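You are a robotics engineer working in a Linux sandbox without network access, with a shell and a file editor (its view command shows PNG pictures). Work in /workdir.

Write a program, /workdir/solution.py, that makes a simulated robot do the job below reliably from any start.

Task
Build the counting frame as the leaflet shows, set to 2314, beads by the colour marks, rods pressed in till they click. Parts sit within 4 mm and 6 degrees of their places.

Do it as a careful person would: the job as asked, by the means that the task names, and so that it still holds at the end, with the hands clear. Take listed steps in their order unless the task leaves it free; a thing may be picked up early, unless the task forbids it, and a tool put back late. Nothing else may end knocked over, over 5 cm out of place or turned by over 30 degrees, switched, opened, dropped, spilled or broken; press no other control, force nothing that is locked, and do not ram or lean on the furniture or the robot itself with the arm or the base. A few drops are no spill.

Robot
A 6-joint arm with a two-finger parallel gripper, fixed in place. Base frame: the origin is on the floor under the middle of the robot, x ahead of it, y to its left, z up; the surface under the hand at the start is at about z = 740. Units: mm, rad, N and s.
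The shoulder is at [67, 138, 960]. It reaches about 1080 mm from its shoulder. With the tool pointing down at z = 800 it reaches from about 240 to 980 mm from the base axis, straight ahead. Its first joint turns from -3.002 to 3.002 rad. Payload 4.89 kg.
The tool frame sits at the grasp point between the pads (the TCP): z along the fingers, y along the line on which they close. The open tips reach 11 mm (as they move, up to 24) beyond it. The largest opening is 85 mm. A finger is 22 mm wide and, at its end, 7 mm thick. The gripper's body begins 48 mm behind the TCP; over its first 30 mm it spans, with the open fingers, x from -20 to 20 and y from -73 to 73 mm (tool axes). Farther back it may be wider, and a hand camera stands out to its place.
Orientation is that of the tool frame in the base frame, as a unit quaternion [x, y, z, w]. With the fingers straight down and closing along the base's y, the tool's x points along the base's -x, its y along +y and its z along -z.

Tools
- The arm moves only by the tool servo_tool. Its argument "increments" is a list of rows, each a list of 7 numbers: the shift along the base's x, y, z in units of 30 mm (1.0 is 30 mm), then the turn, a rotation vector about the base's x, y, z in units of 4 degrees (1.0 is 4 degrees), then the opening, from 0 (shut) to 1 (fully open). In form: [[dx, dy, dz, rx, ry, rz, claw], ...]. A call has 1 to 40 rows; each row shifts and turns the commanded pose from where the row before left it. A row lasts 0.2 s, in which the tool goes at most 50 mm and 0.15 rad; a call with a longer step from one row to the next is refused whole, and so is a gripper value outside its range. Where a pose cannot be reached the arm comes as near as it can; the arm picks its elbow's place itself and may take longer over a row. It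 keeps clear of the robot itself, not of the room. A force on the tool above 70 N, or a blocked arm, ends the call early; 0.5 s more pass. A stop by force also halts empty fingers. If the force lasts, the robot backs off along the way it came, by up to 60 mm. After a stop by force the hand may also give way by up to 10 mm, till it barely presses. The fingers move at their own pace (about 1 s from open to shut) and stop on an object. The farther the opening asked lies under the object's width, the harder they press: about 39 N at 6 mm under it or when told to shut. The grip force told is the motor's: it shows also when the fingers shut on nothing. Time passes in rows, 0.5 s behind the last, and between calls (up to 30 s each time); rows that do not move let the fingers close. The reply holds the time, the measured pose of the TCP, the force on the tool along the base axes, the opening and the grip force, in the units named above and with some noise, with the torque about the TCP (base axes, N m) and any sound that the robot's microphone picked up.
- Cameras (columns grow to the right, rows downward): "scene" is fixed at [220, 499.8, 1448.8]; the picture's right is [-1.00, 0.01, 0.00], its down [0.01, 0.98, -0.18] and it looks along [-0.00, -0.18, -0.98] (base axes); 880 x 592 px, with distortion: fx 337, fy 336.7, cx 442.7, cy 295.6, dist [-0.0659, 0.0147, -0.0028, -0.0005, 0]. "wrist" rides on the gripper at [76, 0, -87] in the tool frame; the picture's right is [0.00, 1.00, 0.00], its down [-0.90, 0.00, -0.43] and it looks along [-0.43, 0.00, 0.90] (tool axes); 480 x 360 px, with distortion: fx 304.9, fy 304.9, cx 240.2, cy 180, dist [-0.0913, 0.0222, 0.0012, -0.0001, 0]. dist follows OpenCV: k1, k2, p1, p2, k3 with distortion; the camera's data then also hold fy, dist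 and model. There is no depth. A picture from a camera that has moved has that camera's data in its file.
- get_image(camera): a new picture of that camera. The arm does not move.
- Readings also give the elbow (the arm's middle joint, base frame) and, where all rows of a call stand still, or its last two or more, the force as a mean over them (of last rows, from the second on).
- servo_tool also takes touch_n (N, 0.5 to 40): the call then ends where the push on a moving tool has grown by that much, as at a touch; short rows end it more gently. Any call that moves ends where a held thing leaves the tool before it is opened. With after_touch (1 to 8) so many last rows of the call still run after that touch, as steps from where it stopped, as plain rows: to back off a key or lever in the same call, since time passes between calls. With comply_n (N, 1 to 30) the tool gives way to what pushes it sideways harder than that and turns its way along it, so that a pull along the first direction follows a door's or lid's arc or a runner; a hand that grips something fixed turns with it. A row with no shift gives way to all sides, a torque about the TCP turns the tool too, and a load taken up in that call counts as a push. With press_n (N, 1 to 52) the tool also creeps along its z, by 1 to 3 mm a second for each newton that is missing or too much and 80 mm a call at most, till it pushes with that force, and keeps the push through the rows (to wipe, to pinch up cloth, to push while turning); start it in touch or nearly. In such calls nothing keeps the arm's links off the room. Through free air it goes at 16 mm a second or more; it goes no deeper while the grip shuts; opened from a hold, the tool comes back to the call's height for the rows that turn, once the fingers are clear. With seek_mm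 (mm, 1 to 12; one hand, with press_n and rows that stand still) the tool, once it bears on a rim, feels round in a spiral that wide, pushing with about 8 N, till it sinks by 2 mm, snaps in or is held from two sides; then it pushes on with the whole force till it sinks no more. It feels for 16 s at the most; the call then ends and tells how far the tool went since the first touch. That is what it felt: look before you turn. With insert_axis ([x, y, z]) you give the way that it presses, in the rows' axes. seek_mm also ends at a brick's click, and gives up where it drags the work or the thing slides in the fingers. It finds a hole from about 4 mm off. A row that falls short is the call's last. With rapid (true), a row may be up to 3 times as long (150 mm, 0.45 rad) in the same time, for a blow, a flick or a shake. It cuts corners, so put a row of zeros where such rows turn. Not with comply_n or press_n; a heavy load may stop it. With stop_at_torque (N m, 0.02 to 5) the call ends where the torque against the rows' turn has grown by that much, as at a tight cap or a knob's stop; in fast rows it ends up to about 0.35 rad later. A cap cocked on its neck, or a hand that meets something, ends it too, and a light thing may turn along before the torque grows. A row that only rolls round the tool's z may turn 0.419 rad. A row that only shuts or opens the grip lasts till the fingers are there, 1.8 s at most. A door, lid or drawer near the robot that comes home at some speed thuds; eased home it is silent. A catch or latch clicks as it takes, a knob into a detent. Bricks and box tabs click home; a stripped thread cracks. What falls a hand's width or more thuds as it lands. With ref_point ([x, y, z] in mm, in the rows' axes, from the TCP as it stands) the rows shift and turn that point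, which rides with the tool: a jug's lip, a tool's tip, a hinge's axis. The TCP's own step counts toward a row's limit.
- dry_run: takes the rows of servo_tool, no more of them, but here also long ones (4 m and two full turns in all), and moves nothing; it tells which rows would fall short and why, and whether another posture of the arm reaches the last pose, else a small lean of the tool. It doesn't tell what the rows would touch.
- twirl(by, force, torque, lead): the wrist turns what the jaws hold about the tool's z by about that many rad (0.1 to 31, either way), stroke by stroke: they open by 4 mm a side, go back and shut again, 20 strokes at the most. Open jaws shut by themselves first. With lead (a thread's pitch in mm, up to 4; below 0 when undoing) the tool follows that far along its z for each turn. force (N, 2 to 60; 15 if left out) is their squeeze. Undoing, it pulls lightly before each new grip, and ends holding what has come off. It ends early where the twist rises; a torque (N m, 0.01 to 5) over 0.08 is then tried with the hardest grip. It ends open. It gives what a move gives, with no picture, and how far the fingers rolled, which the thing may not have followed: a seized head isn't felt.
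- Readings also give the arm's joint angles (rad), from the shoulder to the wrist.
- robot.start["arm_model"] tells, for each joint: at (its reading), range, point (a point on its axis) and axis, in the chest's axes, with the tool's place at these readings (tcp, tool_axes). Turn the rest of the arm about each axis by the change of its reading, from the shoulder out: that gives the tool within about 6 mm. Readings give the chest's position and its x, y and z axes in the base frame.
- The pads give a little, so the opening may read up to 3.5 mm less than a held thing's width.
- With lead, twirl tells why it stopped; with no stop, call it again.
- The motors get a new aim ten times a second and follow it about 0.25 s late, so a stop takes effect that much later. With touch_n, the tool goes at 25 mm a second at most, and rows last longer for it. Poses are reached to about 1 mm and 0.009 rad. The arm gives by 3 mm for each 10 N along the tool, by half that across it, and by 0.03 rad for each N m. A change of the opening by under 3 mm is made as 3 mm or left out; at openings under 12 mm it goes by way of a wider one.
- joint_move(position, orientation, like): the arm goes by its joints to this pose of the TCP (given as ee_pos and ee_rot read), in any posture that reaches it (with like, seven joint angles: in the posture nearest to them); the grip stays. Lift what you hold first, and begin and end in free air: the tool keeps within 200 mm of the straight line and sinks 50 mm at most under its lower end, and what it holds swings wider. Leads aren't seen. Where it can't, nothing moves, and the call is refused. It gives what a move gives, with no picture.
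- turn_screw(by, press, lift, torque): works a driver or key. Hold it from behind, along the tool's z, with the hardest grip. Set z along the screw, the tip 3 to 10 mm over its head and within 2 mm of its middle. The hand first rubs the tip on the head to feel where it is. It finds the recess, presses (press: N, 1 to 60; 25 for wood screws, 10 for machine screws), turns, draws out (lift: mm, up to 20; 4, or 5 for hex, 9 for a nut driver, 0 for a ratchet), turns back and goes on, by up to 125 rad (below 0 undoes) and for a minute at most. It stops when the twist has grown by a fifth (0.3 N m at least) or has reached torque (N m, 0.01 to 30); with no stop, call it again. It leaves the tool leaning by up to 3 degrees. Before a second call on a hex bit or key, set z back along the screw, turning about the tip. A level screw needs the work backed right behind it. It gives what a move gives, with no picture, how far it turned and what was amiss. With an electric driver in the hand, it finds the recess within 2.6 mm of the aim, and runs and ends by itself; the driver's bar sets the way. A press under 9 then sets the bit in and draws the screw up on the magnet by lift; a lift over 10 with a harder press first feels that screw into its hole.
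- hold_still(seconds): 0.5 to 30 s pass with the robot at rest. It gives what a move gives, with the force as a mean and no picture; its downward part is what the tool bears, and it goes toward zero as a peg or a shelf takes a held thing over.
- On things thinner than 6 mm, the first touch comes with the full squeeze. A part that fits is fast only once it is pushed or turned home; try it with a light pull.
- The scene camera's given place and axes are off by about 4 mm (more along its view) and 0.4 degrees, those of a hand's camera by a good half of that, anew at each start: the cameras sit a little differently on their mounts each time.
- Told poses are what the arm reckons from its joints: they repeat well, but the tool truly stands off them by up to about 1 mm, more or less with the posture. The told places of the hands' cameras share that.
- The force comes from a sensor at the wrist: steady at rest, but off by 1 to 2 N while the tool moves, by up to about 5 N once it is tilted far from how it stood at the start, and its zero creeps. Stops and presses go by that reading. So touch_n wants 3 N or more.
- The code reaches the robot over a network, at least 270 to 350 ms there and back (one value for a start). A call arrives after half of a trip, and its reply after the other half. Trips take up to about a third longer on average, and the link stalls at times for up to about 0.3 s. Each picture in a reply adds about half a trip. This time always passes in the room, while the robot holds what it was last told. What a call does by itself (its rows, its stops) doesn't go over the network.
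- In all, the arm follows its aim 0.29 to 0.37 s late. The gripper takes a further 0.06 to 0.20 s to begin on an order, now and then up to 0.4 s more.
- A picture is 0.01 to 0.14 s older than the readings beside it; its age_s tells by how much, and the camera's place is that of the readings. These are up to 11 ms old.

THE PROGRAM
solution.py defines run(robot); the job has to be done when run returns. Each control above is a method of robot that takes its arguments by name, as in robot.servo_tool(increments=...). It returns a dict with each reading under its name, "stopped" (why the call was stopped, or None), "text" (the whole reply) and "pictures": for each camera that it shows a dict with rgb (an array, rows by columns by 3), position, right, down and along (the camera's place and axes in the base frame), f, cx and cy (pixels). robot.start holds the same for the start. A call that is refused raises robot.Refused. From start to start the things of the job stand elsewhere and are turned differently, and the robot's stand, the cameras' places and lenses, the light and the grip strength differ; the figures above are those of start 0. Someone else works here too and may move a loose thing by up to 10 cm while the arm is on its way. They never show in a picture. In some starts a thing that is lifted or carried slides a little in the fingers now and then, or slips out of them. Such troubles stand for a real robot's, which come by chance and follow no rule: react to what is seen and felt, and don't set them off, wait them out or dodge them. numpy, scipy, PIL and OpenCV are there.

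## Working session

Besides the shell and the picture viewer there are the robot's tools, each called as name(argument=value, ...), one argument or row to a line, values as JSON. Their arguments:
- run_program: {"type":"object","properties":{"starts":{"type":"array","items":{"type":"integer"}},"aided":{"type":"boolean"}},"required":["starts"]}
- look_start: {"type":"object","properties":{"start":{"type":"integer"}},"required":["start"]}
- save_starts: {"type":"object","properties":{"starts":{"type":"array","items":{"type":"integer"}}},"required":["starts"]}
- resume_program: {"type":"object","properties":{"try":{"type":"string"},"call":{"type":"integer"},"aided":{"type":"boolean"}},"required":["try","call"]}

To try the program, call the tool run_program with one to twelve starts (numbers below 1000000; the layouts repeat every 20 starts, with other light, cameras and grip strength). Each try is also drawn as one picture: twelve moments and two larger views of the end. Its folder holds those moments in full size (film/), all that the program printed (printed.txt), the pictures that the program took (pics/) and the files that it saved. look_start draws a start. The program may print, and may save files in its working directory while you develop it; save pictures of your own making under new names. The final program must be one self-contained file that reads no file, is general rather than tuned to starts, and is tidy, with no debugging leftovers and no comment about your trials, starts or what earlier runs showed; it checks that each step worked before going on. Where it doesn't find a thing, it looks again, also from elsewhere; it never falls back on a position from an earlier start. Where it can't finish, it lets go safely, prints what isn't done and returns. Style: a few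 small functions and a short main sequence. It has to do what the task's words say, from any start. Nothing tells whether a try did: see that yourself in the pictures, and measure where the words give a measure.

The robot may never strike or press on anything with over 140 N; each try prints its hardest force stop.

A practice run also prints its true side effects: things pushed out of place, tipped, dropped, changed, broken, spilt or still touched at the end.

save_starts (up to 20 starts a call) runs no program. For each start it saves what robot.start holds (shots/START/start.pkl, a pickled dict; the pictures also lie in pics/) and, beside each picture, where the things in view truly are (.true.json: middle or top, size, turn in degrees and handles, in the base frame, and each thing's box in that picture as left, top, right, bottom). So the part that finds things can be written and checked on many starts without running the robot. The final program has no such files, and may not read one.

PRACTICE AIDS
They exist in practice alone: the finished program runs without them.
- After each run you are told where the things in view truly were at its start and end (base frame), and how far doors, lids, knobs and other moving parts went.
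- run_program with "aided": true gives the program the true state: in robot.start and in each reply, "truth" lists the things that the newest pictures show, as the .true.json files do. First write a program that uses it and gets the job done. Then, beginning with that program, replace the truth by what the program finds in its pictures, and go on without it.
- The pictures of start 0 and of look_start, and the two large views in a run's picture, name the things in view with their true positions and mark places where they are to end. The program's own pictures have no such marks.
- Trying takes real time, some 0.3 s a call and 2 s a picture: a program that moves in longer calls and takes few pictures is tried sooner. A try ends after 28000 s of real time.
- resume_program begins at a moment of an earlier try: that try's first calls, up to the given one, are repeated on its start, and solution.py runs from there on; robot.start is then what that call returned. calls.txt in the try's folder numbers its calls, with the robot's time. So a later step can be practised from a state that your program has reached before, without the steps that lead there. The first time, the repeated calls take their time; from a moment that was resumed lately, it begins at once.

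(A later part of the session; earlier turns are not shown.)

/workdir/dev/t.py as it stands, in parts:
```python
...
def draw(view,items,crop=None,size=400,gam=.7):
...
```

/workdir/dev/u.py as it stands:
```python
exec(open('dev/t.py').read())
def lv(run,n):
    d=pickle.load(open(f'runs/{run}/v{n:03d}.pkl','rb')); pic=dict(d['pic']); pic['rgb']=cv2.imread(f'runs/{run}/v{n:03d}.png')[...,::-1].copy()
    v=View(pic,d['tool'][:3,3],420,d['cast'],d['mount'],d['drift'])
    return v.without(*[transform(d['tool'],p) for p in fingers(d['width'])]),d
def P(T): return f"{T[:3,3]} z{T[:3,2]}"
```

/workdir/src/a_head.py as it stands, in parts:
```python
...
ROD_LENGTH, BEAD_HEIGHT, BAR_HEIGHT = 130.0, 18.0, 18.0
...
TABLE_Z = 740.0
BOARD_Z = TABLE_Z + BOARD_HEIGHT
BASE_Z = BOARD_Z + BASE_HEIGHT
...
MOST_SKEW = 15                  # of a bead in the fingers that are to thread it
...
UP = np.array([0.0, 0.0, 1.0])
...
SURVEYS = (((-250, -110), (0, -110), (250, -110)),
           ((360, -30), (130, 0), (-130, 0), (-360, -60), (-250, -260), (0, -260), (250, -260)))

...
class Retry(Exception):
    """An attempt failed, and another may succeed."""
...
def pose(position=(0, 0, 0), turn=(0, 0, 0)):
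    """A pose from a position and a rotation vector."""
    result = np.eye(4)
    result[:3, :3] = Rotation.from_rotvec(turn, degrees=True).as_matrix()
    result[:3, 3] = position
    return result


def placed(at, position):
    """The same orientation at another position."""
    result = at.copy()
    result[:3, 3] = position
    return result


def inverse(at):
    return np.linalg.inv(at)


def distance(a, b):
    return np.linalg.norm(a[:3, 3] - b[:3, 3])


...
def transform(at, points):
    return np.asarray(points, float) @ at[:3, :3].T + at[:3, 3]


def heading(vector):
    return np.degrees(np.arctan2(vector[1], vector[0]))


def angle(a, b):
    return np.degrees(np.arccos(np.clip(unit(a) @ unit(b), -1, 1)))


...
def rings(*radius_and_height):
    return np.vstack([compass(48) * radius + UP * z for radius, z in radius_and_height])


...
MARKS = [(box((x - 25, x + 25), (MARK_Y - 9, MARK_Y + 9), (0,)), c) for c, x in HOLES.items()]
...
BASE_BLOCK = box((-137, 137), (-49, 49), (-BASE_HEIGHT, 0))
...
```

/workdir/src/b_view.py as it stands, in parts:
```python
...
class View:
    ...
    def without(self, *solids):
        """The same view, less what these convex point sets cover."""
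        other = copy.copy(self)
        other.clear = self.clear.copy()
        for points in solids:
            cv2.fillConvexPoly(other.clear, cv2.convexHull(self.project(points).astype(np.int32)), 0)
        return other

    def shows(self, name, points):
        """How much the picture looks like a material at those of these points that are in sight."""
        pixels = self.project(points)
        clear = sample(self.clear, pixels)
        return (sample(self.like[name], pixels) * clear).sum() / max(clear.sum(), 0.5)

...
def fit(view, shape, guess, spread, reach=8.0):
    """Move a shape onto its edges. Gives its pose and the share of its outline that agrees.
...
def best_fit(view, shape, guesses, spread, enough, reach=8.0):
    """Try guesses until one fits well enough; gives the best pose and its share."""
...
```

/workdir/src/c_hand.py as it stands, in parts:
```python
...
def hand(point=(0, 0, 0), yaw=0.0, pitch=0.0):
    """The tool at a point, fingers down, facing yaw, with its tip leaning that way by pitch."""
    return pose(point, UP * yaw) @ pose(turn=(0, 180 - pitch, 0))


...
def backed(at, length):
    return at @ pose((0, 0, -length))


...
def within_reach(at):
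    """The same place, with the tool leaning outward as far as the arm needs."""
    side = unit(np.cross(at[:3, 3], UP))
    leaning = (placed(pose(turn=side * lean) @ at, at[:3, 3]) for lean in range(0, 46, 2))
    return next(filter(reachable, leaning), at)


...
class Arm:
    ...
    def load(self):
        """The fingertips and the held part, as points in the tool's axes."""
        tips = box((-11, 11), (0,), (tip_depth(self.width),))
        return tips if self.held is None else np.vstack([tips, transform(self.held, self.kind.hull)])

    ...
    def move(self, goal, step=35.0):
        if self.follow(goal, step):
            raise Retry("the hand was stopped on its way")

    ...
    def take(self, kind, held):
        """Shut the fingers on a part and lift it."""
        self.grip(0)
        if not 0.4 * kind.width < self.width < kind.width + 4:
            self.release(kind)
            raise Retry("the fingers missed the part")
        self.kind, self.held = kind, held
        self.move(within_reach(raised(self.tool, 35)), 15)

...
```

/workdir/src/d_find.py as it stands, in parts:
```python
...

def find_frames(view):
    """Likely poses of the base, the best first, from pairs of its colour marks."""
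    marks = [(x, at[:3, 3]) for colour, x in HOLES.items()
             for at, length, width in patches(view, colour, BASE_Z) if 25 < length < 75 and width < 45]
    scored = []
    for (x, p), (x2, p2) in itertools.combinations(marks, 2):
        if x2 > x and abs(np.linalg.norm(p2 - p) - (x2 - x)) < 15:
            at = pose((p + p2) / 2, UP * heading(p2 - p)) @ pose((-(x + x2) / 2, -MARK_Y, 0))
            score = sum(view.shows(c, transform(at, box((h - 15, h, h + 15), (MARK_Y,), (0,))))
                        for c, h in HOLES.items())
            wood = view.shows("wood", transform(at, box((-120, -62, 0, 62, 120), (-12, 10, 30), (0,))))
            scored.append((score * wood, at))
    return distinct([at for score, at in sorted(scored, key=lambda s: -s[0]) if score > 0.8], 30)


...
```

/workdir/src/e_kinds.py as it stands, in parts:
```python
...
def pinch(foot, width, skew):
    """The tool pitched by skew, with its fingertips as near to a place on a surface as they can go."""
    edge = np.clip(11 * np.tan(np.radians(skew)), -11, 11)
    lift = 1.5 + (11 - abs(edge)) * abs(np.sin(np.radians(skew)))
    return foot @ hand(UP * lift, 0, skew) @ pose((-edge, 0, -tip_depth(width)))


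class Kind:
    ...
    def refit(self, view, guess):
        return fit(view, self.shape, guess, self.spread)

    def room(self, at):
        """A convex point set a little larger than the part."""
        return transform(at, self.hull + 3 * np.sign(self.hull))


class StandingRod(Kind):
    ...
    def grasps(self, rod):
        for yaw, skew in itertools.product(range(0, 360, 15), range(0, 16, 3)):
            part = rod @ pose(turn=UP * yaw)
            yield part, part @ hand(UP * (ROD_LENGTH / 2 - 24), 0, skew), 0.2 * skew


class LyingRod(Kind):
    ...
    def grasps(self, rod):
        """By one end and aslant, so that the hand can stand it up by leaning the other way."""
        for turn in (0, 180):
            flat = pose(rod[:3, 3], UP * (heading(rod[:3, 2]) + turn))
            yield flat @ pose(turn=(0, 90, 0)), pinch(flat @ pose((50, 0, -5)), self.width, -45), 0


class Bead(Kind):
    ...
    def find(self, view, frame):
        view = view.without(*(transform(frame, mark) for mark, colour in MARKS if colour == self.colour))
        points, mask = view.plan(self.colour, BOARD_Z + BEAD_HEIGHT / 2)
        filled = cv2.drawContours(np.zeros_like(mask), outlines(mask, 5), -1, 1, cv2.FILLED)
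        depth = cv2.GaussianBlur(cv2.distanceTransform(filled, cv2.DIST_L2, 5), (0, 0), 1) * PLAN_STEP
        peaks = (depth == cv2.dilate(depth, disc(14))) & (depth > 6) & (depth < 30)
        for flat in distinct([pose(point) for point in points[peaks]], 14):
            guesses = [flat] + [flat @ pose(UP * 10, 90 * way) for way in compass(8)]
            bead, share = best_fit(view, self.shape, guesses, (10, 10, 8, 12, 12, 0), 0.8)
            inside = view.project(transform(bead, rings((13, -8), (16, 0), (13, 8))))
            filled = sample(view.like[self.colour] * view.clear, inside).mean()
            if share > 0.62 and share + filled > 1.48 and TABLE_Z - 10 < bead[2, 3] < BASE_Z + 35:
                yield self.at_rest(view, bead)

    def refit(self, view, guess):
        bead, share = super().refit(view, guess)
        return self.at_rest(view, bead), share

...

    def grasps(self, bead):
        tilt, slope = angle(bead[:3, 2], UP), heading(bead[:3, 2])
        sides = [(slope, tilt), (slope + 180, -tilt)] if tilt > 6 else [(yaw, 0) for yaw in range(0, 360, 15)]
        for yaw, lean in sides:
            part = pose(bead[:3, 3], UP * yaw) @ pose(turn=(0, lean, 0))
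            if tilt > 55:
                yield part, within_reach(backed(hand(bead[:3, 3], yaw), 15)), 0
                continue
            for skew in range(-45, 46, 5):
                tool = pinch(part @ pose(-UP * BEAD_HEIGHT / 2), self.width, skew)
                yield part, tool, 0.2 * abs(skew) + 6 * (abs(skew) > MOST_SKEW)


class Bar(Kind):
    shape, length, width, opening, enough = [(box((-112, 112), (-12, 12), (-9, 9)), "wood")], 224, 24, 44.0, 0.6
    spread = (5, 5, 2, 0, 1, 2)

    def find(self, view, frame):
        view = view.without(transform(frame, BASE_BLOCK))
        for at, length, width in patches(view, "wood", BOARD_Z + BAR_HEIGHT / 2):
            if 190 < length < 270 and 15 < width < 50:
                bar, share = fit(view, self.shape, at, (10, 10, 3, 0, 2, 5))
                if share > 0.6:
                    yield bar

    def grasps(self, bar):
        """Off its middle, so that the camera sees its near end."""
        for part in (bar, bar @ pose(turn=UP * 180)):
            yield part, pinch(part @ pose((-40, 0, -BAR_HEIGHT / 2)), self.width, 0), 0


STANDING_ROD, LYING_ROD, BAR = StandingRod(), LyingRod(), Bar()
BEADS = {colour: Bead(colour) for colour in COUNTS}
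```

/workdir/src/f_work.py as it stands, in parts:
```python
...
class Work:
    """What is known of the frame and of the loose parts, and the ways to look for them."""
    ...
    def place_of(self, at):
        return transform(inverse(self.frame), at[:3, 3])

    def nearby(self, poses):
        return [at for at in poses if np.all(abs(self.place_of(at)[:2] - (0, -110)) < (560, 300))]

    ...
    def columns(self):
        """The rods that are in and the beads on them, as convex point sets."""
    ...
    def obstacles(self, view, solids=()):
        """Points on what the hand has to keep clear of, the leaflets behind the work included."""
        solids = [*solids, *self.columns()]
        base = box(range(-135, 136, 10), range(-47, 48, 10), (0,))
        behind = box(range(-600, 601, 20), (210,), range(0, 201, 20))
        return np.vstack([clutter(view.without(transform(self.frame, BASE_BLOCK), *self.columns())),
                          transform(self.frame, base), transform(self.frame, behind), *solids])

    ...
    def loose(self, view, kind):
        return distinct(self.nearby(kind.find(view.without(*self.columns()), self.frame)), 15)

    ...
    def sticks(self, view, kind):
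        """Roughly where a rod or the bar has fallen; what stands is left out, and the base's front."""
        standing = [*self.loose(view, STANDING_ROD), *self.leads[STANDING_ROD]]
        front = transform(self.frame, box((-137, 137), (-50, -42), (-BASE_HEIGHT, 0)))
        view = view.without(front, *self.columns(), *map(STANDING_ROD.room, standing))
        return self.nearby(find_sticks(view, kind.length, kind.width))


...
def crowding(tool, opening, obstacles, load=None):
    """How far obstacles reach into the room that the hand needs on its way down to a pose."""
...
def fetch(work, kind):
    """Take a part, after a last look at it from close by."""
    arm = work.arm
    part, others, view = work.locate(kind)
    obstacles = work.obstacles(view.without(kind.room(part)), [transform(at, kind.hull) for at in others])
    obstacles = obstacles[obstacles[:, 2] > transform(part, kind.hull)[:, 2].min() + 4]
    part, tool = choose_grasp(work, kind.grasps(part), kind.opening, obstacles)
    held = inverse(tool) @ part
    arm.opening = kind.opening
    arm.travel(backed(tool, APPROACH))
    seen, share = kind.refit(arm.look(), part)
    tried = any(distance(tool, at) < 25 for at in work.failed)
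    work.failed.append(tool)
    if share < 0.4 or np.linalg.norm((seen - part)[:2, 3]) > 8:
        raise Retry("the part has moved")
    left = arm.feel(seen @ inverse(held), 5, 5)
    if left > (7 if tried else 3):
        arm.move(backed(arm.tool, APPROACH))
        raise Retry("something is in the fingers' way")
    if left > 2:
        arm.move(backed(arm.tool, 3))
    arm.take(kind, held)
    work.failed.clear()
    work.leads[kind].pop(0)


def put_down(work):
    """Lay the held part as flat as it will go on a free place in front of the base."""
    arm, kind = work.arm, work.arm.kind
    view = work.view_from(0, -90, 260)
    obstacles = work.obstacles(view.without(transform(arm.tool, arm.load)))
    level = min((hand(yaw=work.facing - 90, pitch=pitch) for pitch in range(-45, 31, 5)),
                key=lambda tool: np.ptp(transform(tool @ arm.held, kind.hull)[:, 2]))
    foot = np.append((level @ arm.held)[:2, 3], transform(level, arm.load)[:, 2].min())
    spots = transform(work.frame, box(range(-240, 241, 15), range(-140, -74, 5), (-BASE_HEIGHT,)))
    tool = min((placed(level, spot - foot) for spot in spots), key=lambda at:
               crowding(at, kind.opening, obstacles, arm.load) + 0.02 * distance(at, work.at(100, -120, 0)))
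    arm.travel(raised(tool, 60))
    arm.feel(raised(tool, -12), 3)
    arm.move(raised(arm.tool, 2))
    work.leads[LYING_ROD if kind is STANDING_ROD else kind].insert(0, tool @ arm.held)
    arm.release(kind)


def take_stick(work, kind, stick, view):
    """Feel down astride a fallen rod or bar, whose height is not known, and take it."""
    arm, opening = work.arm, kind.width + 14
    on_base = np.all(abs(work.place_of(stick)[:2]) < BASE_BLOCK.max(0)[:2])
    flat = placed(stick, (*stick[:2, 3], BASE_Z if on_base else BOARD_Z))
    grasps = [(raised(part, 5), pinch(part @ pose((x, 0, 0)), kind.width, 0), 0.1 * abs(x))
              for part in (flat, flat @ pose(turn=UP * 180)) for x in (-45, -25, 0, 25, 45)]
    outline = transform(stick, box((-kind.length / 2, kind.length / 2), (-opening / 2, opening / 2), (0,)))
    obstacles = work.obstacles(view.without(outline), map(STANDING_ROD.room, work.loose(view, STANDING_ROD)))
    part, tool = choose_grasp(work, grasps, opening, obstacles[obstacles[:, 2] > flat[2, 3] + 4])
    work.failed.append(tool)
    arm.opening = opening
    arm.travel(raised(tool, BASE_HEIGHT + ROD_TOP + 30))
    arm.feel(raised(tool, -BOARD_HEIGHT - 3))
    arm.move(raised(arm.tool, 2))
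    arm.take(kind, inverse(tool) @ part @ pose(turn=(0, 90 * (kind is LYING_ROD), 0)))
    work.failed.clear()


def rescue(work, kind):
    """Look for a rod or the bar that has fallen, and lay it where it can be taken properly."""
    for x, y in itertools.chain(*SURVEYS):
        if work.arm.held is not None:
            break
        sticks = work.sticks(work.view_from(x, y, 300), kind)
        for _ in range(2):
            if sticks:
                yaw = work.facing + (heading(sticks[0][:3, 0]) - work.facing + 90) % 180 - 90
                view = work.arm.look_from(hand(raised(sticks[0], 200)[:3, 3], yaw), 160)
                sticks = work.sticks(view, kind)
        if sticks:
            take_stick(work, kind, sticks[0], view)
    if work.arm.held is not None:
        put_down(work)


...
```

```bash
cd /workdir; python3 - <<'E'
import re
def sub(f,a,b):
    s=open(f).read(); assert s.count(a)==1,(f,a,s.count(a)); open(f,'w').write(s.replace(a,b))
sub('src/a_head.py','(-250, -260), (0, -260), (250, -260)','(-250, -200), (0, -200), (250, -200)')
sub('src/d_find.py','''def find_frames(view):''','''def level_under(frame, at):
    """The height of what lies under a pose: the base or the board."""
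    over_base = np.all(abs((inverse(frame) @ at)[:2, 3]) < BASE_BLOCK.max(0)[:2])
    return BASE_Z if over_base else BOARD_Z


def find_frames(view):''')
sub('src/e_kinds.py','''        view = view.without(*(transform(frame, mark) for mark, colour in MARKS if colour == self.colour))
''','')
sub('src/f_work.py','''    on_base = np.all(abs(work.place_of(stick)[:2]) < BASE_BLOCK.max(0)[:2])
    flat = placed(stick, (*stick[:2, 3], BASE_Z if on_base else BOARD_Z))
''','''    flat = placed(stick, (*stick[:2, 3], level_under(work.frame, stick)))
''')
E
cat dev/t.py | head -20
cat > dev/t18.py <<'E'
exec(open('dev/u.py').read())
def one(a):
    out=[]; run=a
    ns=sorted(int(f[-7:-4]) for f in glob.glob(f'runs/{run}/v*.png'))
    for n in ns[7:]:
        v,d=lv(run,n)
        if d['held'] is not None or d['tool'][2,3]<950 or d['frame'] is None: continue
        w=Work(None); w.frame=d['frame']; w.stacks=d['stacks']
        T=[t for t in d['truth'] if t['name']=='counting bead']
        if not T: continue
        vv=v.without(*w.columns())
        for c,k in BEADS.items():
            for b in w.loose(v,k):
                t=min(T,key=lambda t:np.linalg.norm(np.array(t['centre'])-b[:3,3]))
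                e=np.linalg.norm((b[:3,3]-t['centre'])[:2])
                pts=transform(b,rings((13,8),(13,-8),(16,0)))
                out.append((run,n,c,e,t['tilt'],angle(b[:3,2],UP),fit(vv,k.shape,b,(10,10,8,12,12,0))[1],vv.shows(c,pts),transform(b,k.hull)[:,2].min()-level_under(w.frame,b),*w.place_of(b)))
    return out
if __name__=='__main__':
    from multiprocessing import Pool
    cv2.setNumThreads(1)
    R=sum(Pool(2).map(one,['010_start%d'%s for s in (1,3,4,5,7,8,11,12)]+['014_start1','014_start19']),[]); pickle.dump(R,open('dev/beads.pkl','wb'))
    A=np.array([r[3:] for r in R]); good=A[:,0]<20
    print(good.sum(),(~good).sum(), np.percentile(A[good,5],[0,1,5,50,95,100]))
    for r in R:
        if r[3]>=20 or r[8]<-9 or (abs(r[9])<137 and abs(r[10])<49): print(r[:3],np.array(r[3:]))
E
dev/build.sh final; time python3 dev/t18.py | head -80
```

```text
import sys,glob,pickle; sys.path.insert(0,'dev')
for f in sorted(glob.glob('src/*.py')): exec(compile(open(f).read(),f,'exec'))
from mont import mont
np.set_printoptions(precision=2,suppress=True,linewidth=220)
def pk(run,pat): return [pickle.load(open(f,'rb')) for f in sorted(glob.glob(f'runs/{run}/d*_{pat}.pkl'))]
def tool(o): return pose(o['ee_pos'],Rotation.from_quat(o['ee_rot']).as_rotvec(degrees=True))
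def rv(T): return Rotation.from_matrix(T[:3,:3]).as_rotvec(degrees=True)
def truth(o,n): return [t for t in o['truth'] if t['name']==n]
def draw(view,items,crop=None,size=400,gam=.7):
    im=(255*np.clip(view.rgb/1.2,0,1)**gam).astype(np.uint8)[...,::-1].copy(); im[view.clear<.5]//=2
    x0,y0,k=0,0,1
    if crop is not None:
        cx,cy,w=crop; x0,y0=int(cx-w),int(cy-w); k=size/(2*w); im=cv2.warpAffine(im,np.array([[k,0,-x0*k],[0,k,-y0*k]]),(size,size),flags=cv2.INTER_CUBIC)
    for shape,at in items:
        p,px,n,f=match(view,shape,at,2)
        for q,e,ok in zip(view.project(transform(at,p)),px,f):
            cv2.circle(im,tuple(((q-(x0,y0))*k).round().astype(int).tolist()),1 if k>1 else 0,(255,255,0) if ok and np.linalg.norm(q-e)<1.2 else (255,0,255),-1)
    return im

import os,time
1108 solution.py
2727 1124 [-40.   -20.19  -8.     0.     0.    14.46]
('010_start1', 17, 'yellow') [183.68   0.    66.35   0.71   0.94 -40.   -14.99 -25.41 -21.04]
('010_start1', 17, 'green') [153.81   0.    69.16   0.89   0.69 -40.    42.74 -25.55 -20.92]
('010_start1', 19, 'yellow') [159.81   0.    67.27   0.72   0.88 -40.   -39.91 -25.53 -21.  ]
('010_start1', 19, 'blue') [ 94.26   0.    66.91   0.79   0.76 -32.   102.29 -28.72 -13.02]
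('010_start1', 21, 'yellow') [157.93   0.    68.     0.72   0.92 -40.   -41.63 -26.33 -20.97]
('010_start1', 21, 'green') [167.35   0.    66.35   0.86   0.67 -32.    28.86 -29.19 -13.05]
('010_start1', 23, 'yellow') [151.82   0.    78.06   0.87   0.81   0.   -44.76 -37.31  19.16]
('010_start1', 45, 'red') [117.91   0.    94.66   0.81   0.78 -32.   -81.77 -33.   -13.08]
('010_start1', 56, 'red') [112.3    0.   104.52   0.73   0.76 -20.98 -87.45 -33.91  -1.75]
('010_start1', 56, 'yellow') [177.53   0.    74.95   0.69   0.98 -32.   -20.1  -30.19 -12.76]
('010_start1', 56, 'green') [147.37   0.    75.69   0.62   0.85 -40.    48.12 -28.47 -20.76]
('010_start1', 58, 'red') [ 100.89    0.    108.1     0.76    0.79  -26.63 -100.7   -32.05   -7.42]
('010_start1', 58, 'yellow') [172.83   0.   105.75   0.75   0.85 -40.   -25.42 -28.55 -20.76]
('010_start1', 58, 'yellow') [159.12   0.    73.08   0.75   0.85 -32.   -39.33 -29.8  -12.77]
('010_start1', 58, 'green') [155.22   0.    72.04   0.72   0.76 -40.    40.36 -27.11 -20.79]
('010_start1', 58, 'green') [170.08   0.    71.48   0.72   0.78 -25.65  25.15 -32.23  -6.45]
('010_start1', 58, 'blue') [107.23   0.    71.83   0.75   0.75 -22.33  88.04 -32.99  -3.13]
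('010_start1', 60, 'yellow') [168.89   0.   104.11   0.83   0.77 -18.42 -27.83 -34.81   0.81]
('010_start1', 60, 'green') [168.03   0.    75.06   0.74   0.82 -40.    27.4  -28.69 -20.76]
('010_start1', 60, 'blue') [112.04   0.   103.64   0.75   0.83 -32.    83.3  -31.77 -12.77]
('010_start1', 62, 'red') [107.2    0.    92.81   0.53   0.8  -12.07 -93.15 -33.45   6.74]
('010_start1', 62, 'yellow') [168.12   0.    84.52   0.7    0.81 -27.56 -28.53 -35.25  -8.59]
('010_start1', 73, 'red') [113.57   0.   104.72   0.66   0.82 -24.57 -86.3  -33.35  -5.34]
('010_start1', 73, 'yellow') [181.7    0.    75.88   0.73   0.94 -40.   -16.12 -28.94 -20.76]
('010_start1', 73, 'yellow') [167.19   0.    75.95   0.75   0.91 -32.   -30.66 -30.77 -12.76]
('010_start1', 73, 'green') [147.72   0.    75.72   0.74   0.89 -40.    47.75 -28.83 -20.76]
('010_start1', 75, 'red') [112.23   0.   104.07   0.74   0.74 -22.57 -87.95 -32.85  -3.34]
('010_start1', 75, 'yellow') [158.87   0.    71.77   0.69   0.93 -40.   -40.39 -27.24 -20.8 ]
('010_start1', 75, 'green') [170.19   0.    75.83   0.83   0.81 -26.9   25.09 -31.28  -7.66]
('010_start1', 77, 'yellow') [155.81   0.   102.33   0.75   0.96 -32.   -42.34 -31.31 -12.8 ]
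('010_start1', 77, 'green') [168.07   0.    75.82   0.79   0.81 -40.    27.36 -28.54 -20.76]
('010_start1', 77, 'blue') [ 97.06   0.   104.89   0.73   0.81 -22.56  98.19 -33.66  -3.33]
('010_start1', 89, 'red') [114.33   0.   104.43   0.73   0.77 -25.93 -85.54 -33.18  -6.7 ]
('010_start1', 89, 'yellow') [181.69   0.    75.55   0.72   0.93 -40.   -16.06 -29.2  -20.76]
('010_start1', 89, 'yellow') [167.06   0.    76.15   0.75   0.89 -32.   -30.72 -31.04 -12.76]
('010_start1', 89, 'green') [147.62   0.    75.68   0.64   0.84 -40.    47.85 -28.87 -20.76]
('010_start1', 91, 'yellow') [173.7    0.    72.32   0.72   0.87 -32.   -24.09 -30.09 -12.78]
('010_start1', 91, 'green') [155.04   0.    73.25   0.69   0.82 -40.    40.48 -27.75 -20.77]
('010_start1', 93, 'yellow') [163.16   0.    74.57   0.68   0.97 -32.   -34.97 -30.34 -12.76]
('010_start1', 93, 'yellow') [151.37   0.    74.32   0.72   0.97 -40.   -47.85 -28.54 -20.76]
('010_start1', 93, 'green') [179.77   0.    70.17   0.68   0.73 -40.    15.72 -27.24 -20.84]
('010_start1', 93, 'blue') [111.17   0.   103.92   0.75   0.81 -29.67  84.18 -31.72 -10.44]
('010_start1', 97, 'yellow') [183.4    0.    68.4    0.76   0.78 -40.   -15.06 -26.35 -20.9 ]
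('010_start1', 99, 'green') [156.88   0.    66.71   0.75   0.74 -32.    38.58 -28.6  -12.98]
('010_start1', 101, 'yellow') [151.65   0.    67.93   0.74   0.86 -40.   -48.47 -25.82 -20.91]
('010_start1', 101, 'green') [167.08   0.    65.94   0.85   0.67 -32.    28.32 -29.09 -13.03]
('010_start1', 101, 'blue') [102.22   0.    71.41   0.89   0.75 -32.    93.43 -28.73 -12.8 ]
('010_start1', 103, 'blue') [ 88.04   0.    82.2    0.88   0.66   0.   107.06 -37.04  19.09]
('010_start1', 105, 'red') [109.26   0.    96.93   0.67   0.8  -21.18 -90.61 -34.19  -2.15]
('010_start1', 105, 'red') [  94.12    0.     82.61    0.68    0.87  -40.   -108.6   -31.43  -20.93]
('010_start1', 105, 'yellow') [167.54   0.    81.6    0.73   0.86 -32.   -29.88 -32.3  -12.89]
('010_start1', 105, 'green') [162.42   0.    81.89   0.74   0.83 -40.    32.87 -31.18 -20.9 ]
('010_start1', 105, 'blue') [ 96.12   0.    94.6    0.75   0.87 -32.    99.18 -33.05 -13.07]
('010_start1', 107, 'red') [112.23   0.    94.28   0.72   0.83 -18.16 -87.43 -34.14   0.74]
('010_start1', 107, 'green') [154.21   0.    81.49   0.84   0.8  -32.    41.04 -32.07 -12.88]
('010_start1', 107, 'blue') [ 91.3    0.    91.54   0.75   0.79 -32.   103.97 -33.63 -13.29]
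('010_start1', 109, 'red') [124.47   0.    74.38   0.73   0.81 -40.   -76.62 -28.22 -20.76]
('010_start1', 109, 'red') [110.76   0.   105.39   0.79   0.73 -23.31 -89.3  -33.42  -4.07]
('010_start1', 117, 'yellow') [174.52   0.    65.86   0.73   0.89 -40.   -25.06 -23.81 -21.02]
('010_start1', 117, 'yellow') [159.84   0.    65.28   0.75   0.89 -40.   -40.47 -23.93 -21.05]
('010_start1', 117, 'green') [170.09   0.    66.55   0.75   0.71 -40.    25.73 -23.69 -20.98]
('010_start1', 117, 'blue') [ 91.23   0.    66.39   0.86   0.68 -40.   105.27 -23.59 -20.99]
('010_start1', 119, 'yellow') [183.54   0.    65.29   0.71   0.91 -40.   -15.27 -25.08 -21.05]
('010_start1', 119, 'green') [147.14   0.    69.06   0.86   0.72 -40.    48.59 -25.65 -20.87]
('010_start1', 121, 'yellow') [174.02   0.    66.93   0.74   0.85 -32.   -24.26 -28.29 -12.96]
('010_start1', 121, 'blue') [ 91.43   0.    65.8    0.83   0.63 -40.   104.89 -24.57 -21.02]
('010_start1', 123, 'yellow') [157.86   0.    68.29   0.74   0.87 -40.   -41.82 -26.1  -20.91]
('010_start1', 123, 'green') [166.87   0.    71.44   0.82   0.68 -32.    28.55 -28.84 -12.8 ]
('010_start1', 123, 'blue') [116.63   0.    66.4    0.81   0.65 -40.    79.37 -24.97 -20.99]
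('010_start1', 125, 'blue') [107.63   0.    77.65   0.8    0.75 -32.    87.79 -31.   -12.78]
('010_start1', 127, 'red') [105.95   0.    82.75   0.72   0.83 -32.   -95.04 -32.25 -12.93]
('010_start1', 127, 'green') [160.58   0.    82.12   0.72   0.83 -32.    34.66 -32.19 -12.9 ]
('010_start1', 127, 'green') [175.89   0.    81.73   0.72   0.87 -40.    19.37 -31.35 -20.89]
('010_start1', 127, 'blue') [ 96.53   0.    93.95   0.71   0.86 -40.    98.81 -32.44 -21.11]
('010_start1', 129, 'red') [112.41   0.    94.01   0.75   0.8  -17.37 -87.4  -33.73   1.51]
('010_start1', 129, 'red') [102.1    0.    95.09   0.75   0.84 -32.   -99.04 -32.76 -13.04]
('010_start1', 129, 'yellow') [160.56   0.    84.7    0.75   0.73 -19.85 -36.77 -33.55  -0.89]
('010_start1', 129, 'green') [150.31   0.    82.03   0.85   0.88 -40.    45.01 -31.06 -20.9 ]
('010_start1', 129, 'blue') [ 86.57   0.    78.48   0.73   0.8  -40.   108.99 -30.44 -20.81]Traceback (most recent call last):
  File "/workdir/dev/t18.py", line 26, in <module>
    if r[3]>=20 or r[8]<-9 or (abs(r[9])<137 and abs(r[10])<49): print(r[:3],np.array(r[3:]))
                                                                 ~~~~~^^^^^^^^^^^^^^^^^^^^^^^
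BrokenPipeError: [Errno 32] Broken pipe

real	7m45.413s
user	13m4.062s
sys	0m1.547s
```

```bash
cd /workdir; python3 - <<'E'
import pickle,numpy as np
np.set_printoptions(precision=2,suppress=True,linewidth=200)
R=pickle.load(open('dev/beads.pkl','rb'))
A=np.array([r[3:] for r in R]); good=A[:,0]<20; t=np.minimum(A[:,2],180-A[:,2]); over=(abs(A[:,6])<137)&(abs(A[:,7])<49)
print('false tilt', np.percentile(t[~good],[0,1,5,50]))
print('false not over base',[ (R[i][:3],A[i]) for i in np.where(~good&~over)[0]][:12])
print('false low tilt'); 
for i in np.where(~good&(t<50))[0][:20]: print(R[i][:3],A[i])
print('good over base')
for i in np.where(good&over)[0][:40]: print(R[i][:3],A[i])
print('false with level>-10', (~good&(A[:,5]>-10)).sum())
E
```

```text
false tilt [ 0.   51.33 63.85 73.2 ]
false not over base [(('010_start12', 94, 'green'), array([ 22.5 ,   0.  ,   0.  ,   1.  ,   1.  ,   6.04, 349.98,  85.03, -16.74])), (('010_start12', 102, 'green'), array([ 21.85,   0.  ,   6.61,   1.  ,   1.  ,   4.24, 350.73,  85.21, -16.88])), (('010_start12', 148, 'green'), array([ 24.9 ,   0.  ,   0.  ,   0.96,   0.99,   7.43, 347.37,  84.3 , -15.35])), (('014_start1', 246, 'green'), array([ 24.2 ,  17.  ,  97.35,   0.79,   0.94,   0.  , 326.06,  36.57, -12.92])), (('014_start1', 318, 'green'), array([ 24.34,  17.  ,  96.73,   0.78,   0.94,   0.  , 326.45,  37.11, -12.93]))]
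false low tilt
('010_start12', 94, 'green') [ 22.5    0.     0.     1.     1.     6.04 349.98  85.03 -16.74]
('010_start12', 102, 'green') [ 21.85   0.     6.61   1.     1.     4.24 350.73  85.21 -16.88]
('010_start12', 148, 'green') [ 24.9    0.     0.     0.96   0.99   7.43 347.37  84.3  -15.35]
('014_start1', 170, 'red') [  25.33    0.      0.      0.92    1.    -21.17 -110.9   -25.3   -12.4 ]
('014_start1', 194, 'red') [  26.44    0.      0.      0.92    1.    -21.74 -111.92  -24.77  -12.97]
('014_start1', 218, 'red') [  26.46    0.      0.      0.92    1.    -22.04 -111.81  -24.92  -13.28]
('014_start1', 242, 'red') [  26.36    0.      0.      0.91    1.    -21.98 -111.76  -25.01  -13.22]
('014_start1', 266, 'red') [  27.31    0.      0.      0.9     1.    -23.09 -112.6   -24.52  -14.32]
('014_start1', 290, 'red') [  27.01    0.      0.      0.92    1.    -22.7  -112.48  -24.63  -13.92]
('014_start1', 314, 'red') [  26.36    0.      0.      0.9     1.    -22.29 -111.79  -24.79  -13.51]
('014_start1', 338, 'red') [  26.08    0.      0.      0.92    1.    -21.79 -111.45  -24.92  -13.01]
good over base
('010_start4', 224, 'green') [  0.42   0.     0.     0.99   1.     0.   109.18 -30.96   9.49]
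('010_start4', 226, 'green') [  4.97   0.     0.     1.     1.   -11.76 105.7  -27.09  -2.26]
('014_start1', 130, 'red') [  0.8    0.     0.     0.78   1.     0.   -92.82 -30.45   8.74]
('014_start1', 132, 'red') [  1.01   0.     0.     0.8    1.     0.   -92.16 -30.54   8.74]
('014_start1', 150, 'red') [  0.59   0.     0.     0.77   1.     0.   -92.11 -42.49   8.74]
('014_start1', 152, 'red') [ 14.12   0.     0.     0.91   1.   -22.91 -81.16 -33.7  -14.15]
('014_start1', 154, 'red') [  9.65   0.     0.     0.81   1.   -20.12 -97.22 -34.17 -11.36]
('014_start1', 160, 'red') [   9.67    0.      0.      0.86    1.    -16.47 -101.8   -40.95   -7.71]
('014_start1', 162, 'red') [  0.98   0.     0.     0.82   1.     0.   -91.33 -42.09   8.76]
('014_start1', 164, 'red') [ 15.94   0.     0.     0.91   1.   -20.2  -76.99 -37.82 -11.44]
('014_start1', 168, 'red') [ 18.58   0.     0.     0.85   1.   -22.4  -96.9  -24.45 -13.63]
('014_start1', 172, 'red') [  0.48   0.     0.     0.82   1.     0.   -92.13 -41.97   8.76]
('014_start1', 176, 'red') [ 14.82   0.     0.     0.89   1.   -24.16 -80.53 -33.3  -15.39]
('014_start1', 178, 'red') [  8.51   0.     0.     0.83   1.   -18.05 -96.66 -35.14  -9.28]
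('014_start1', 184, 'red') [   9.13    0.      0.      0.85    1.    -15.82 -101.24  -41.04   -7.05]
('014_start1', 186, 'red') [  0.7    0.     0.     0.83   1.     0.   -91.66 -41.98   8.77]
('014_start1', 188, 'red') [ 16.     0.     0.     0.89   1.   -20.11 -76.92 -37.71 -11.34]
('014_start1', 192, 'red') [ 17.6    0.     0.     0.83   1.   -21.1  -96.64 -25.37 -12.33]
('014_start1', 196, 'red') [  0.59   0.     0.     0.83   1.     0.   -92.04 -41.84   8.77]
('014_start1', 200, 'red') [ 15.07   0.     0.     0.89   1.   -24.39 -80.44 -33.15 -15.62]
('014_start1', 202, 'red') [ 10.42   0.     0.     0.83   1.   -21.66 -97.73 -33.83 -12.89]
('014_start1', 208, 'red') [   9.61    0.      0.      0.83    1.    -16.19 -101.67  -41.26   -7.43]
('014_start1', 210, 'red') [  1.07   0.     0.     0.82   1.     0.   -91.2  -42.17   8.76]
('014_start1', 212, 'red') [ 15.85   0.     0.     0.88   1.   -20.12 -76.98 -38.09 -11.35]
('014_start1', 216, 'red') [ 17.92   0.     0.     0.84   1.   -21.22 -96.58 -25.27 -12.45]
('014_start1', 220, 'red') [  0.43   0.     0.     0.8    1.     0.   -91.78 -42.43   8.76]
('014_start1', 224, 'red') [ 12.24   0.     0.     0.89   1.   -19.41 -82.49 -35.14 -10.64]
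('014_start1', 226, 'red') [  9.56   0.     0.     0.83   1.   -19.92 -97.08 -34.44 -11.16]
('014_start1', 232, 'red') [   9.9     0.      0.      0.83    1.    -16.72 -101.91  -40.91   -7.95]
('014_start1', 234, 'red') [  1.11   0.     0.     0.84   1.     0.   -91.09 -42.32   8.76]
('014_start1', 236, 'red') [ 15.51   0.     0.     0.91   1.   -19.53 -77.31 -38.16 -10.77]
('014_start1', 240, 'red') [ 19.32   0.     0.     0.88   1.   -22.54 -96.76 -23.88 -13.78]
('014_start1', 244, 'red') [  0.7    0.     0.     0.81   1.     0.   -92.21 -41.94   8.76]
('014_start1', 248, 'red') [ 15.69   0.     0.     0.89   1.   -25.12 -79.65 -33.02 -16.36]
('014_start1', 250, 'red') [  9.17   0.     0.     0.83   1.   -19.8  -96.65 -34.61 -11.03]
('014_start1', 256, 'red') [   8.8     0.      0.      0.85    1.    -14.89 -100.77  -41.08   -6.13]
('014_start1', 258, 'red') [  0.86   0.     0.     0.84   1.     0.   -91.26 -42.4    8.77]
('014_start1', 260, 'red') [ 15.28   0.     0.     0.92   1.   -18.86 -77.44 -38.24 -10.1 ]
('014_start1', 264, 'red') [ 18.3    0.     0.     0.85   1.   -22.11 -96.97 -24.93 -13.35]
('014_start1', 268, 'red') [  0.57   0.     0.     0.78   1.     0.   -91.64 -42.22   8.77]
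false with level>-10 25
```

```bash
cd /workdir; python3 - <<'E'
def sub(f,a,b):
    s=open(f).read(); assert s.count(a)==1,(f,a,s.count(a)); open(f,'w').write(s.replace(a,b))
sub('src/e_kinds.py','''            if share > 0.62 and share + filled > 1.48 and TABLE_Z - 10 < bead[2, 3] < BASE_Z + 35:
''','''            mark = angle(bead[:3, 2], UP) > 40 and level_under(frame, bead) == BASE_Z
            if share > 0.62 and share + filled > 1.48 and TABLE_Z - 10 < bead[2, 3] < BASE_Z + 35 and not mark:
''')
s=open('src/e_kinds.py').read()
a=s.index("    def grasps(self, bead):"); b=s.index("class Bar(Kind)")
s=s[:a]+'''    def grasps(self, bead):
        if angle(bead[:3, 2], UP) > 55:
            for turn, shift in itertools.product((0, 180, 90, -90), (0, 6, -6)):
                tool = hand(bead[:3, 3], heading(bead[:3, 2]) + turn) @ pose((shift, 0, -15))
                yield bead, within_reach(tool), 0.3 * abs(shift) + 8 * (abs(turn) == 90)
            return
        for spin, skew in itertools.product(range(0, 360, 15), range(-45, 46, 5)):
            part = bead @ pose(turn=UP * spin)
            roll = abs(angle(part[:3, 1], UP) - 90)
            if roll < 15:
                tool = pinch(part @ pose(-UP * BEAD_HEIGHT / 2), self.width, skew)
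                yield part, tool, 0.5 * roll + 0.2 * abs(skew) + 6 * (abs(skew) > MOST_SKEW)


'''+s[b:]
open('src/e_kinds.py','w').write(s)
sub('src/e_kinds.py','''        for part in (bar, bar @ pose(turn=UP * 180)):
            yield part, pinch(part @ pose((-40, 0, -BAR_HEIGHT / 2)), self.width, 0), 0
''','''        for part, (x, cost) in itertools.product((bar, bar @ pose(turn=UP * 180)), ((-40, 0), (-90, 8))):
            yield part, pinch(part @ pose((x, 0, -BAR_HEIGHT / 2)), self.width, 0), cost
''')
sub('src/c_hand.py','0.4 * kind.width < self.width','0.35 * kind.width < self.width')
sub('src/f_work.py','arm.move(backed(arm.tool, 3))','arm.move(backed(arm.tool, 1.5))')
sub('src/f_work.py','key=lambda tool: np.ptp(transform(tool @ arm.held, kind.hull)[:, 2]))','key=lambda tool: np.ptp(transform(tool @ arm.held, kind.hull)[:, 2]) + tool[2, 2])')
E
cat > dev/t19.py <<'E'
exec(open('dev/u.py').read())
ims=[]
for s,n in ((20,119),(10,150)):
    run=f'014_start{s}'
    ns=sorted(int(f[-7:-4]) for f in glob.glob(f'runs/{run}/v*.png')); n=max(k for k in ns if k<=n)
    v,d=lv(run,n); w=Work(None); w.frame=d['frame']; w.stacks=d['stacks']
    bars=w.loose(v,BAR); print(s,n,[w.place_of(b) for b in bars],[(t['name'],w.place_of(pose(t['centre'])).round()) for t in d['truth'] if 'bar' in t['name'] or 'rod' in t['name']])
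    ims.append(draw(v,[(BAR.shape,b) for b in bars]))
    for b in bars:
        ob=w.obstacles(v.without(BAR.room(b))); ob=ob[ob[:,2]>752]
        for p,t,c in BAR.grasps(b): print('  ',w.place_of(t).round(),c,round(crowding(t,44,ob),1))
cv2.imwrite('dev/a.png',np.hstack(ims))
E
python3 dev/t19.py; grep -n "take_stick\|sticks\|choose_grasp\|feel" runs/014_start20/log.txt | sed -n 10,40p | cut -c1-200
```

```text
20 119 [] [('top bar', array([   1., -135.,  -22.])), ('wooden rod', array([-31.,   0.,  46.])), ('wooden rod', array([  60., -109.,  -26.])), ('wooden rod', array([-94.,   0.,  46.])), ('wooden rod', array([31.,  0., 46.]))]
10 150 [array([  22.93, -136.73,  -29.8 ])] [('top bar', array([   0., -136.,  -23.])), ('wooden rod', array([-31.,  -0.,  45.])), ('wooden rod', array([-267.,   71.,   41.])), ('wooden rod', array([-93.,   0.,  45.])), ('wooden rod', array([  38., -109.,  -27.]))]
   [  63. -135.  -13.] 0 16.1
   [ 113. -133.  -12.] 8 1.9
   [ -17. -138.  -14.] 0 13.4
   [ -67. -140.  -15.] 8 -0.0
55:[72 129] choose_grasp [] part (-214, 71, 41) tilt 0 yaw 0 held [ 0.  0. 41.] [-0.  0. -0.] crowd 0.1
58:[76 137] feel [5, 5] left 0.7 err [ 0.02 -0.23 -0.7 ]
71:[84 152] feel [] left 15.0 err [-0.47  0.4  14.94]
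75:[90 160] feel [3] left 21.2 err [ 0.08  0.18 21.2 ]
77:[91 164] feel [13] left 4.0 err [-0.02 -0.12  4.  ]
80:[97 174] choose_grasp [] part (-266, 70, 41) tilt 0 yaw -0 held [ 0. -0. 41.] [0. 0. 0.] crowd -0.0
83:[101 182] feel [5, 5] left 0.6 err [-0.23  0.46 -0.34]
91:[112 205] feel [2] left 0.9 err [0.85 0.05 0.27]
93:[115 210] sticks ['LyingRod'] [((11, -116, -11), 96)]
94:[117 215] sticks ['LyingRod'] [((52, -111, -11), 96)]
95:[119 217] sticks ['LyingRod'] [((56, -111, -11), 96)]
96:[119 217] choose_grasp [24] part (56, -111, -26) tilt 0 yaw -84 held [ 0.  0. 21.] [0. 0. 0.] crowd 13.3
98:[121 229] feel [] left 26.3 err [ 0.11  0.05 26.3 ]
99:[125 235] take_stick ['LyingRod'] RAISED Retry('the fingers missed the part')
101:[128 241] sticks ['LyingRod'] [((12, -116, -11), 96)]
102:[130 247] sticks ['LyingRod'] [((52, -111, -11), 96)]
103:[132 249] sticks ['LyingRod'] [((53, -111, -11), 96)]
104:[132 249] choose_grasp [24] part (53, -111, -26) tilt 0 yaw -84 held [-25.  -0.  21.] [0. 0. 0.] crowd 14.1
106:[134 260] feel [] left 26.3 err [ 0.23 -0.23 26.3 ]
107:[138 266] take_stick ['LyingRod'] RAISED Retry('the fingers missed the part')
109:[141 272] sticks ['LyingRod'] [((7, -116, -11), 96)]
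110:[143 277] sticks ['LyingRod'] [((51, -110, -11), 96)]
111:[145 279] sticks ['LyingRod'] [((56, -110, -11), 96)]
112:[145 279] choose_grasp [24] part (56, -110, -26) tilt 0 yaw -84 held [25.  0. 21.] [0. 0. 0.] crowd 13.8
114:[147 290] feel [] left 26.4 err [ 0.59  0.48 26.4 ]
115:[151 296] take_stick ['LyingRod'] RAISED Retry('the fingers missed the part')
117:[154 302] sticks ['LyingRod'] []
118:[156 306] sticks ['LyingRod'] [((56, -111, -11), 96)]
119:[158 311] sticks ['LyingRod'] [((55, -110, -11), 96)]
120:[160 313] sticks ['LyingRod'] [((55, -111, -11), 96)]
121:[160 313] choose_grasp [24] part (55, -111, -26) tilt 0 yaw -84 held [-0.  0. 21.] [0. 0. 0.] crowd 15.2
```

View /workdir/dev/a.png

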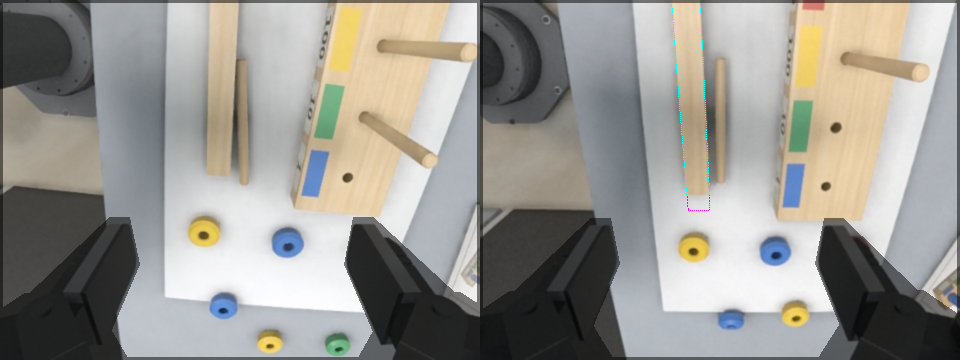

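```bash
cd /workdir; python3 - <<'E'
def sub(f,a,b):
    s=open(f).read(); assert s.count(a)==1,(f,a,s.count(a)); open(f,'w').write(s.replace(a,b))
sub('src/f_work.py','(0, -110)) < (560, 300))]','(0, -130)) < (560, 280))]')
sub('src/f_work.py','range(-140, -74, 5)','range(-170, -74, 5)')
sub('src/e_kinds.py','''                bar, share = fit(view, self.shape, at, (10, 10, 3, 0, 2, 5))
''','''                guesses = [at @ pose((0, y, 0)) for y in (0, 9, -9)]
                bar, share = best_fit(view, self.shape, guesses, (10, 10, 3, 0, 2, 5), 0.85)
''')
sub('src/f_work.py','''        if sticks:
            take_stick(work, kind, sticks[0], view)
''','''        if sticks:
            beside = [np.all(abs((inverse(bar) @ sticks[0])[:2, 3]) < (170, 45)) for bar in work.leads[BAR]]
            if kind is not BAR and len(work.failed) > 1 and any(beside):
                fetch(work, BAR)
                put_down(work)
                raise Retry("the bar was in the way")
            take_stick(work, kind, sticks[0], view)
''')
E
cat > dev/t20.py <<'E'
exec(open('dev/u.py').read())
for s in (20,10):
    run=f'014_start{s}'
    ns=sorted(int(f[-7:-4]) for f in glob.glob(f'runs/{run}/v*.png'))
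    for n in ns:
        v,d=lv(run,n)
        if n<100 or n>175 or d['frame'] is None or d['tool'][2,3]<1050: continue
        w=Work(None); w.frame=d['frame']; w.stacks=d['stacks']
        bars=w.loose(v,BAR); print(s,n,w.place_of(d['tool']).round(),[w.place_of(b).round(1) for b in bars],[w.place_of(pose(t['centre'])).round() for t in d['truth'] if 'bar' in t['name']])
E
python3 dev/t20.py
```

```text
20 115 [-251. -110.  301.] [array([   1.8, -134.2,  -27.5])] [array([   1., -135.,  -22.])]
20 128 [-250. -110.  299.] [array([   2. , -133.8,  -28. ])] [array([   1., -135.,  -22.])]
20 141 [-250. -110.  299.] [array([   2. , -133.9,  -28.1])] [array([   1., -135.,  -22.])]
20 154 [-250. -110.  299.] [array([ -13.7, -135. ,  -28.1])] [array([   1., -135.,  -22.])]
20 156 [   1. -110.  300.] [array([   0.1, -133.8,  -24.1])] [array([   1., -135.,  -22.])]
20 169 [-250. -111.  299.] [array([ -13.3, -134.6,  -28.6])] [array([   1., -135.,  -22.])]
10 121 [-249. -110.  299.] [array([ -17.2, -135.1,  -31.1])] [array([   0., -136.,  -23.])]
10 123 [   1. -109.  300.] [array([  -0.4, -135. ,  -25.1])] [array([   0., -136.,  -23.])]
10 125 [ 249. -110.  300.] [array([  19.4, -132.5,  -34.3])] [array([   0., -136.,  -23.])]
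10 127 [360. -31. 301.] [] [array([   0., -136.,  -23.])]
10 129 [130.   0. 300.] [] [array([   0., -136.,  -23.])]
10 131 [-129.    0.  299.] [] [array([   0., -136.,  -23.])]
10 133 [-359.  -60.  301.] [] [array([   0., -136.,  -23.])]
10 135 [-251. -260.  300.] [array([   0.1, -135.6,  -23.8])] [array([   0., -136.,  -23.])]
10 137 [   0. -260.  299.] [array([  -0.3, -135.9,  -23.6])] [array([   0., -136.,  -23.])]
10 139 [ 250. -259.  301.] [array([  -0.5, -135.6,  -23.8])] [array([   0., -136.,  -23.])]
10 146 [-249. -110.  300.] [array([ -15.9, -134.8,  -31. ])] [array([   0., -136.,  -23.])]
10 159 [-250. -109.  300.] [array([ -15.8, -135. ,  -31.1])] [array([   0., -136.,  -23.])]
10 172 [-250. -110.  299.] [array([ -17.6, -135.1,  -31.3])] [array([   0., -136.,  -23.])]
```

```bash
cd /workdir; cat > dev/t21.py <<'E'
exec(open('dev/u.py').read())
def one(run):
    out=[]
    ns=sorted(int(f[-7:-4]) for f in glob.glob(f'runs/{run}/v*.png')); prev=None
    for n in ns[8:]:
        d=pickle.load(open(f'runs/{run}/v{n:03d}.pkl','rb'))
        if d['held'] is None and d['tool'][2,3]<850 and 48<d['width']<56 and prev:
            v,d=lv(run,n); pv,pd=lv(run,prev); w=Work(None); w.frame=d['frame']; w.stacks=d['stacks']
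            aim=d['tool']@pose((0,0,65)); T=[t for t in d['truth'] if t['name']=='counting bead']
            if T:
                t=min(T,key=lambda t:np.linalg.norm(np.array(t['centre'])-aim[:3,3]))
                for c,k in BEADS.items():
                    if v.shows(c,transform(pose(t['centre']),rings((12,8))))>.5:
                        for b in w.loose(pv,k):
                            if distance(b,pose(t['centre']))<15:
                                r=[run,n,c,min(t['tilt'],180-t['tilt']),angle(b[:3,2],UP),b[:3,3]-t['centre']]
                                for sp in (8,2,.7):
                                    k.spread=(5,5,5,sp,sp,0); s,sh=k.refit(v,b); r+=[(angle(s[:3,2],UP),*(s[:3,3]-t['centre']),sh)]
                                k.spread=(5,5,5,8,8,0); out.append(r)
        prev=n
    return out
if __name__=='__main__':
    from multiprocessing import Pool
    cv2.setNumThreads(1)
    R=sum(Pool(2).map(one,['010_start%d'%s for s in (1,3,4,5,7,8,11,12,13,16,18)]+['014_start%d'%s for s in (1,3,6,19)]),[])
    print(len(R))
    for r in R:
        if r[3]>3 or r[4]>3 or any(q[0]>3 or np.linalg.norm(q[1:4])>2.2 for q in r[6:]): print(*r[:3],f'{r[3]:.0f} {r[4]:.0f}',r[5].round(1),*[np.round(q,1) for q in r[6:]])
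E
time python3 dev/t21.py
```

```text
96
010_start1 166 red 0 6 [ 2.   2.1 -6.4] [ 0.  -0.2 -0.   0.   1. ] [ 0.  -0.2 -0.   0.   1. ] [ 0.  -0.2 -0.1  0.   0.9]
010_start1 188 green 17 15 [-0.2  0.9 -0.4] [16.6 -0.2  0.7 -0.1  1. ] [16.4 -0.2  0.7 -0.1  1. ] [15.7 -0.2  0.7 -0.3  1. ]
010_start3 152 yellow 0 0 [ 3.5  2.1 -8. ] [ 0.   4.9  2.9 -8.   0.6] [ 0.   1.6 -0.1  0.   0.6] [ 0.   1.3 -0.2  0.   0.7]
010_start4 201 blue 0 6 [ 1.2  1.4 -6.4] [ 0.  -0.7 -1.2  0.   1. ] [ 0.  -0.7 -1.2  0.   1. ] [ 0.  -0.6 -1.   0.   0.8]
010_start4 214 blue 0 6 [ 1.7  1.5 -6.5] [ 0.  -0.3  0.   0.   1. ] [ 0.  -0.3  0.   0.   1. ] [ 0.  -0.3 -0.   0.   0.9]
010_start5 179 red 0 0 [-0.5 -0.3  0. ] [ 0.  -3.9 -2.5  3.2  0.9] [ 0.  -5.7 -3.7  5.8  0.9] [ 0.  -6.8 -4.4  7.4  0.9]
010_start7 181 blue 0 6 [ 0.9  1.6 -6.4] [ 0.  -1.  -0.4  0.   1. ] [ 0.  -1.  -0.4  0.   1. ] [ 0.  -1.  -0.4  0.   0.9]
010_start13 199 blue 0 7 [ 1.4  1.4 -6.2] [ 0.  -0.9 -0.8  0.   1. ] [ 0.  -0.9 -0.8  0.   1. ] [ 0.  -0.8 -0.8  0.   0.8]
014_start3 206 yellow 0 0 [ 3.7  2.  -8. ] [ 0.   4.7  2.7 -8.   0.6] [ 0.   1.5 -0.1  0.   0.6] [ 0.   1.3 -0.2  0.   0.7]
014_start3 232 yellow 0 0 [ 2.9  2.1 -8. ] [ 0.   3.7  3.4 -8.   0.6] [0.  0.3 0.  0.  0.7] [ 0.   0.3 -0.1  0.   0.7]
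014_start3 240 yellow 0 0 [ 2.8  1.8 -8. ] [17.2  0.2  4.6 -4.   0.8] [ 7.   0.5  6.1 -6.2  0.6] [ 0.   0.5  5.9 -8.   0.5]
014_start3 305 yellow 0 7 [ 0.4 -0.5  1.8] [ 0.   0.2 -0.6  0.   1. ] [ 0.   0.1 -0.6  0.   1. ] [ 0.   0.1 -0.6  0.   0.9]
014_start3 319 yellow 0 7 [ 0.8 -0.2  1.9] [ 0.   0.5 -0.4  0.   0.9] [ 0.   0.5 -0.4  0.   0.9] [ 0.   0.4 -0.3  0.   0.9]
014_start3 378 blue 0 6 [ 3.   1.5 -6.4] [0.  0.8 0.  0.  1. ] [0.  0.8 0.  0.  1. ] [0.  0.9 0.1 0.  0.8]
014_start6 211 yellow 27 27 [ 0.1 -0.2 -0.3] [28.9 -0.4 -0.4  0.1  1. ] [28.3 -0.4 -0.4  0.   1. ] [27.1 -0.4 -0.5 -0.2  1. ]
014_start19 294 yellow 0 7 [ 1.4  3.2 -6.3] [ 0.  -0.8  1.5  0.   1. ] [ 0.  -0.7  1.5  0.   1. ] [ 0.  -0.7  1.4  0.   0.9]
014_start19 324 yellow 90 89 [ 1.9  3.5 -7.1] [100.7   0.7   1.5   1.4   0.7] [93.7 -0.   1.4  1.1  0.8] [90.1 -0.   1.5  0.8  0.7]
014_start19 332 yellow 90 89 [ 2.3  3.9 -7.1] [101.2   0.7   1.5   1.4   0.8] [93.7 -0.1  1.4  1.1  0.8] [90.6 -0.1  1.4  0.9  0.7]
014_start19 344 yellow 90 98 [1.  1.7 1.4] [100.3   0.    1.1   1.4   0.7] [99.8 -0.   1.1  1.4  0.8] [97.4 -0.3  1.1  1.3  0.7]
014_start19 356 yellow 90 90 [ 2.4  3.8 -7.2] [100.8   0.6   1.2   1.4   0.8] [94.2 -0.1  1.2  1.1  0.9] [91.6 -0.1  1.2  1.   0.9]
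014_start19 368 yellow 90 94 [ 2.6  4.2 -6.8] [97.1 -0.4  1.6  1.3  0.9] [95.1 -0.5  1.6  1.2  0.9] [94.6 -0.5  1.6  1.2  0.9]
014_start19 380 yellow 90 91 [ 1.9  3.3 -7.1] [100.1  -0.1   1.    1.4   0.7] [94.4 -0.6  1.1  1.2  0.9] [92.2 -0.6  1.1  1.   0.9]
real	0m24.566s
user	0m42.156s
sys	0m0.567s
```

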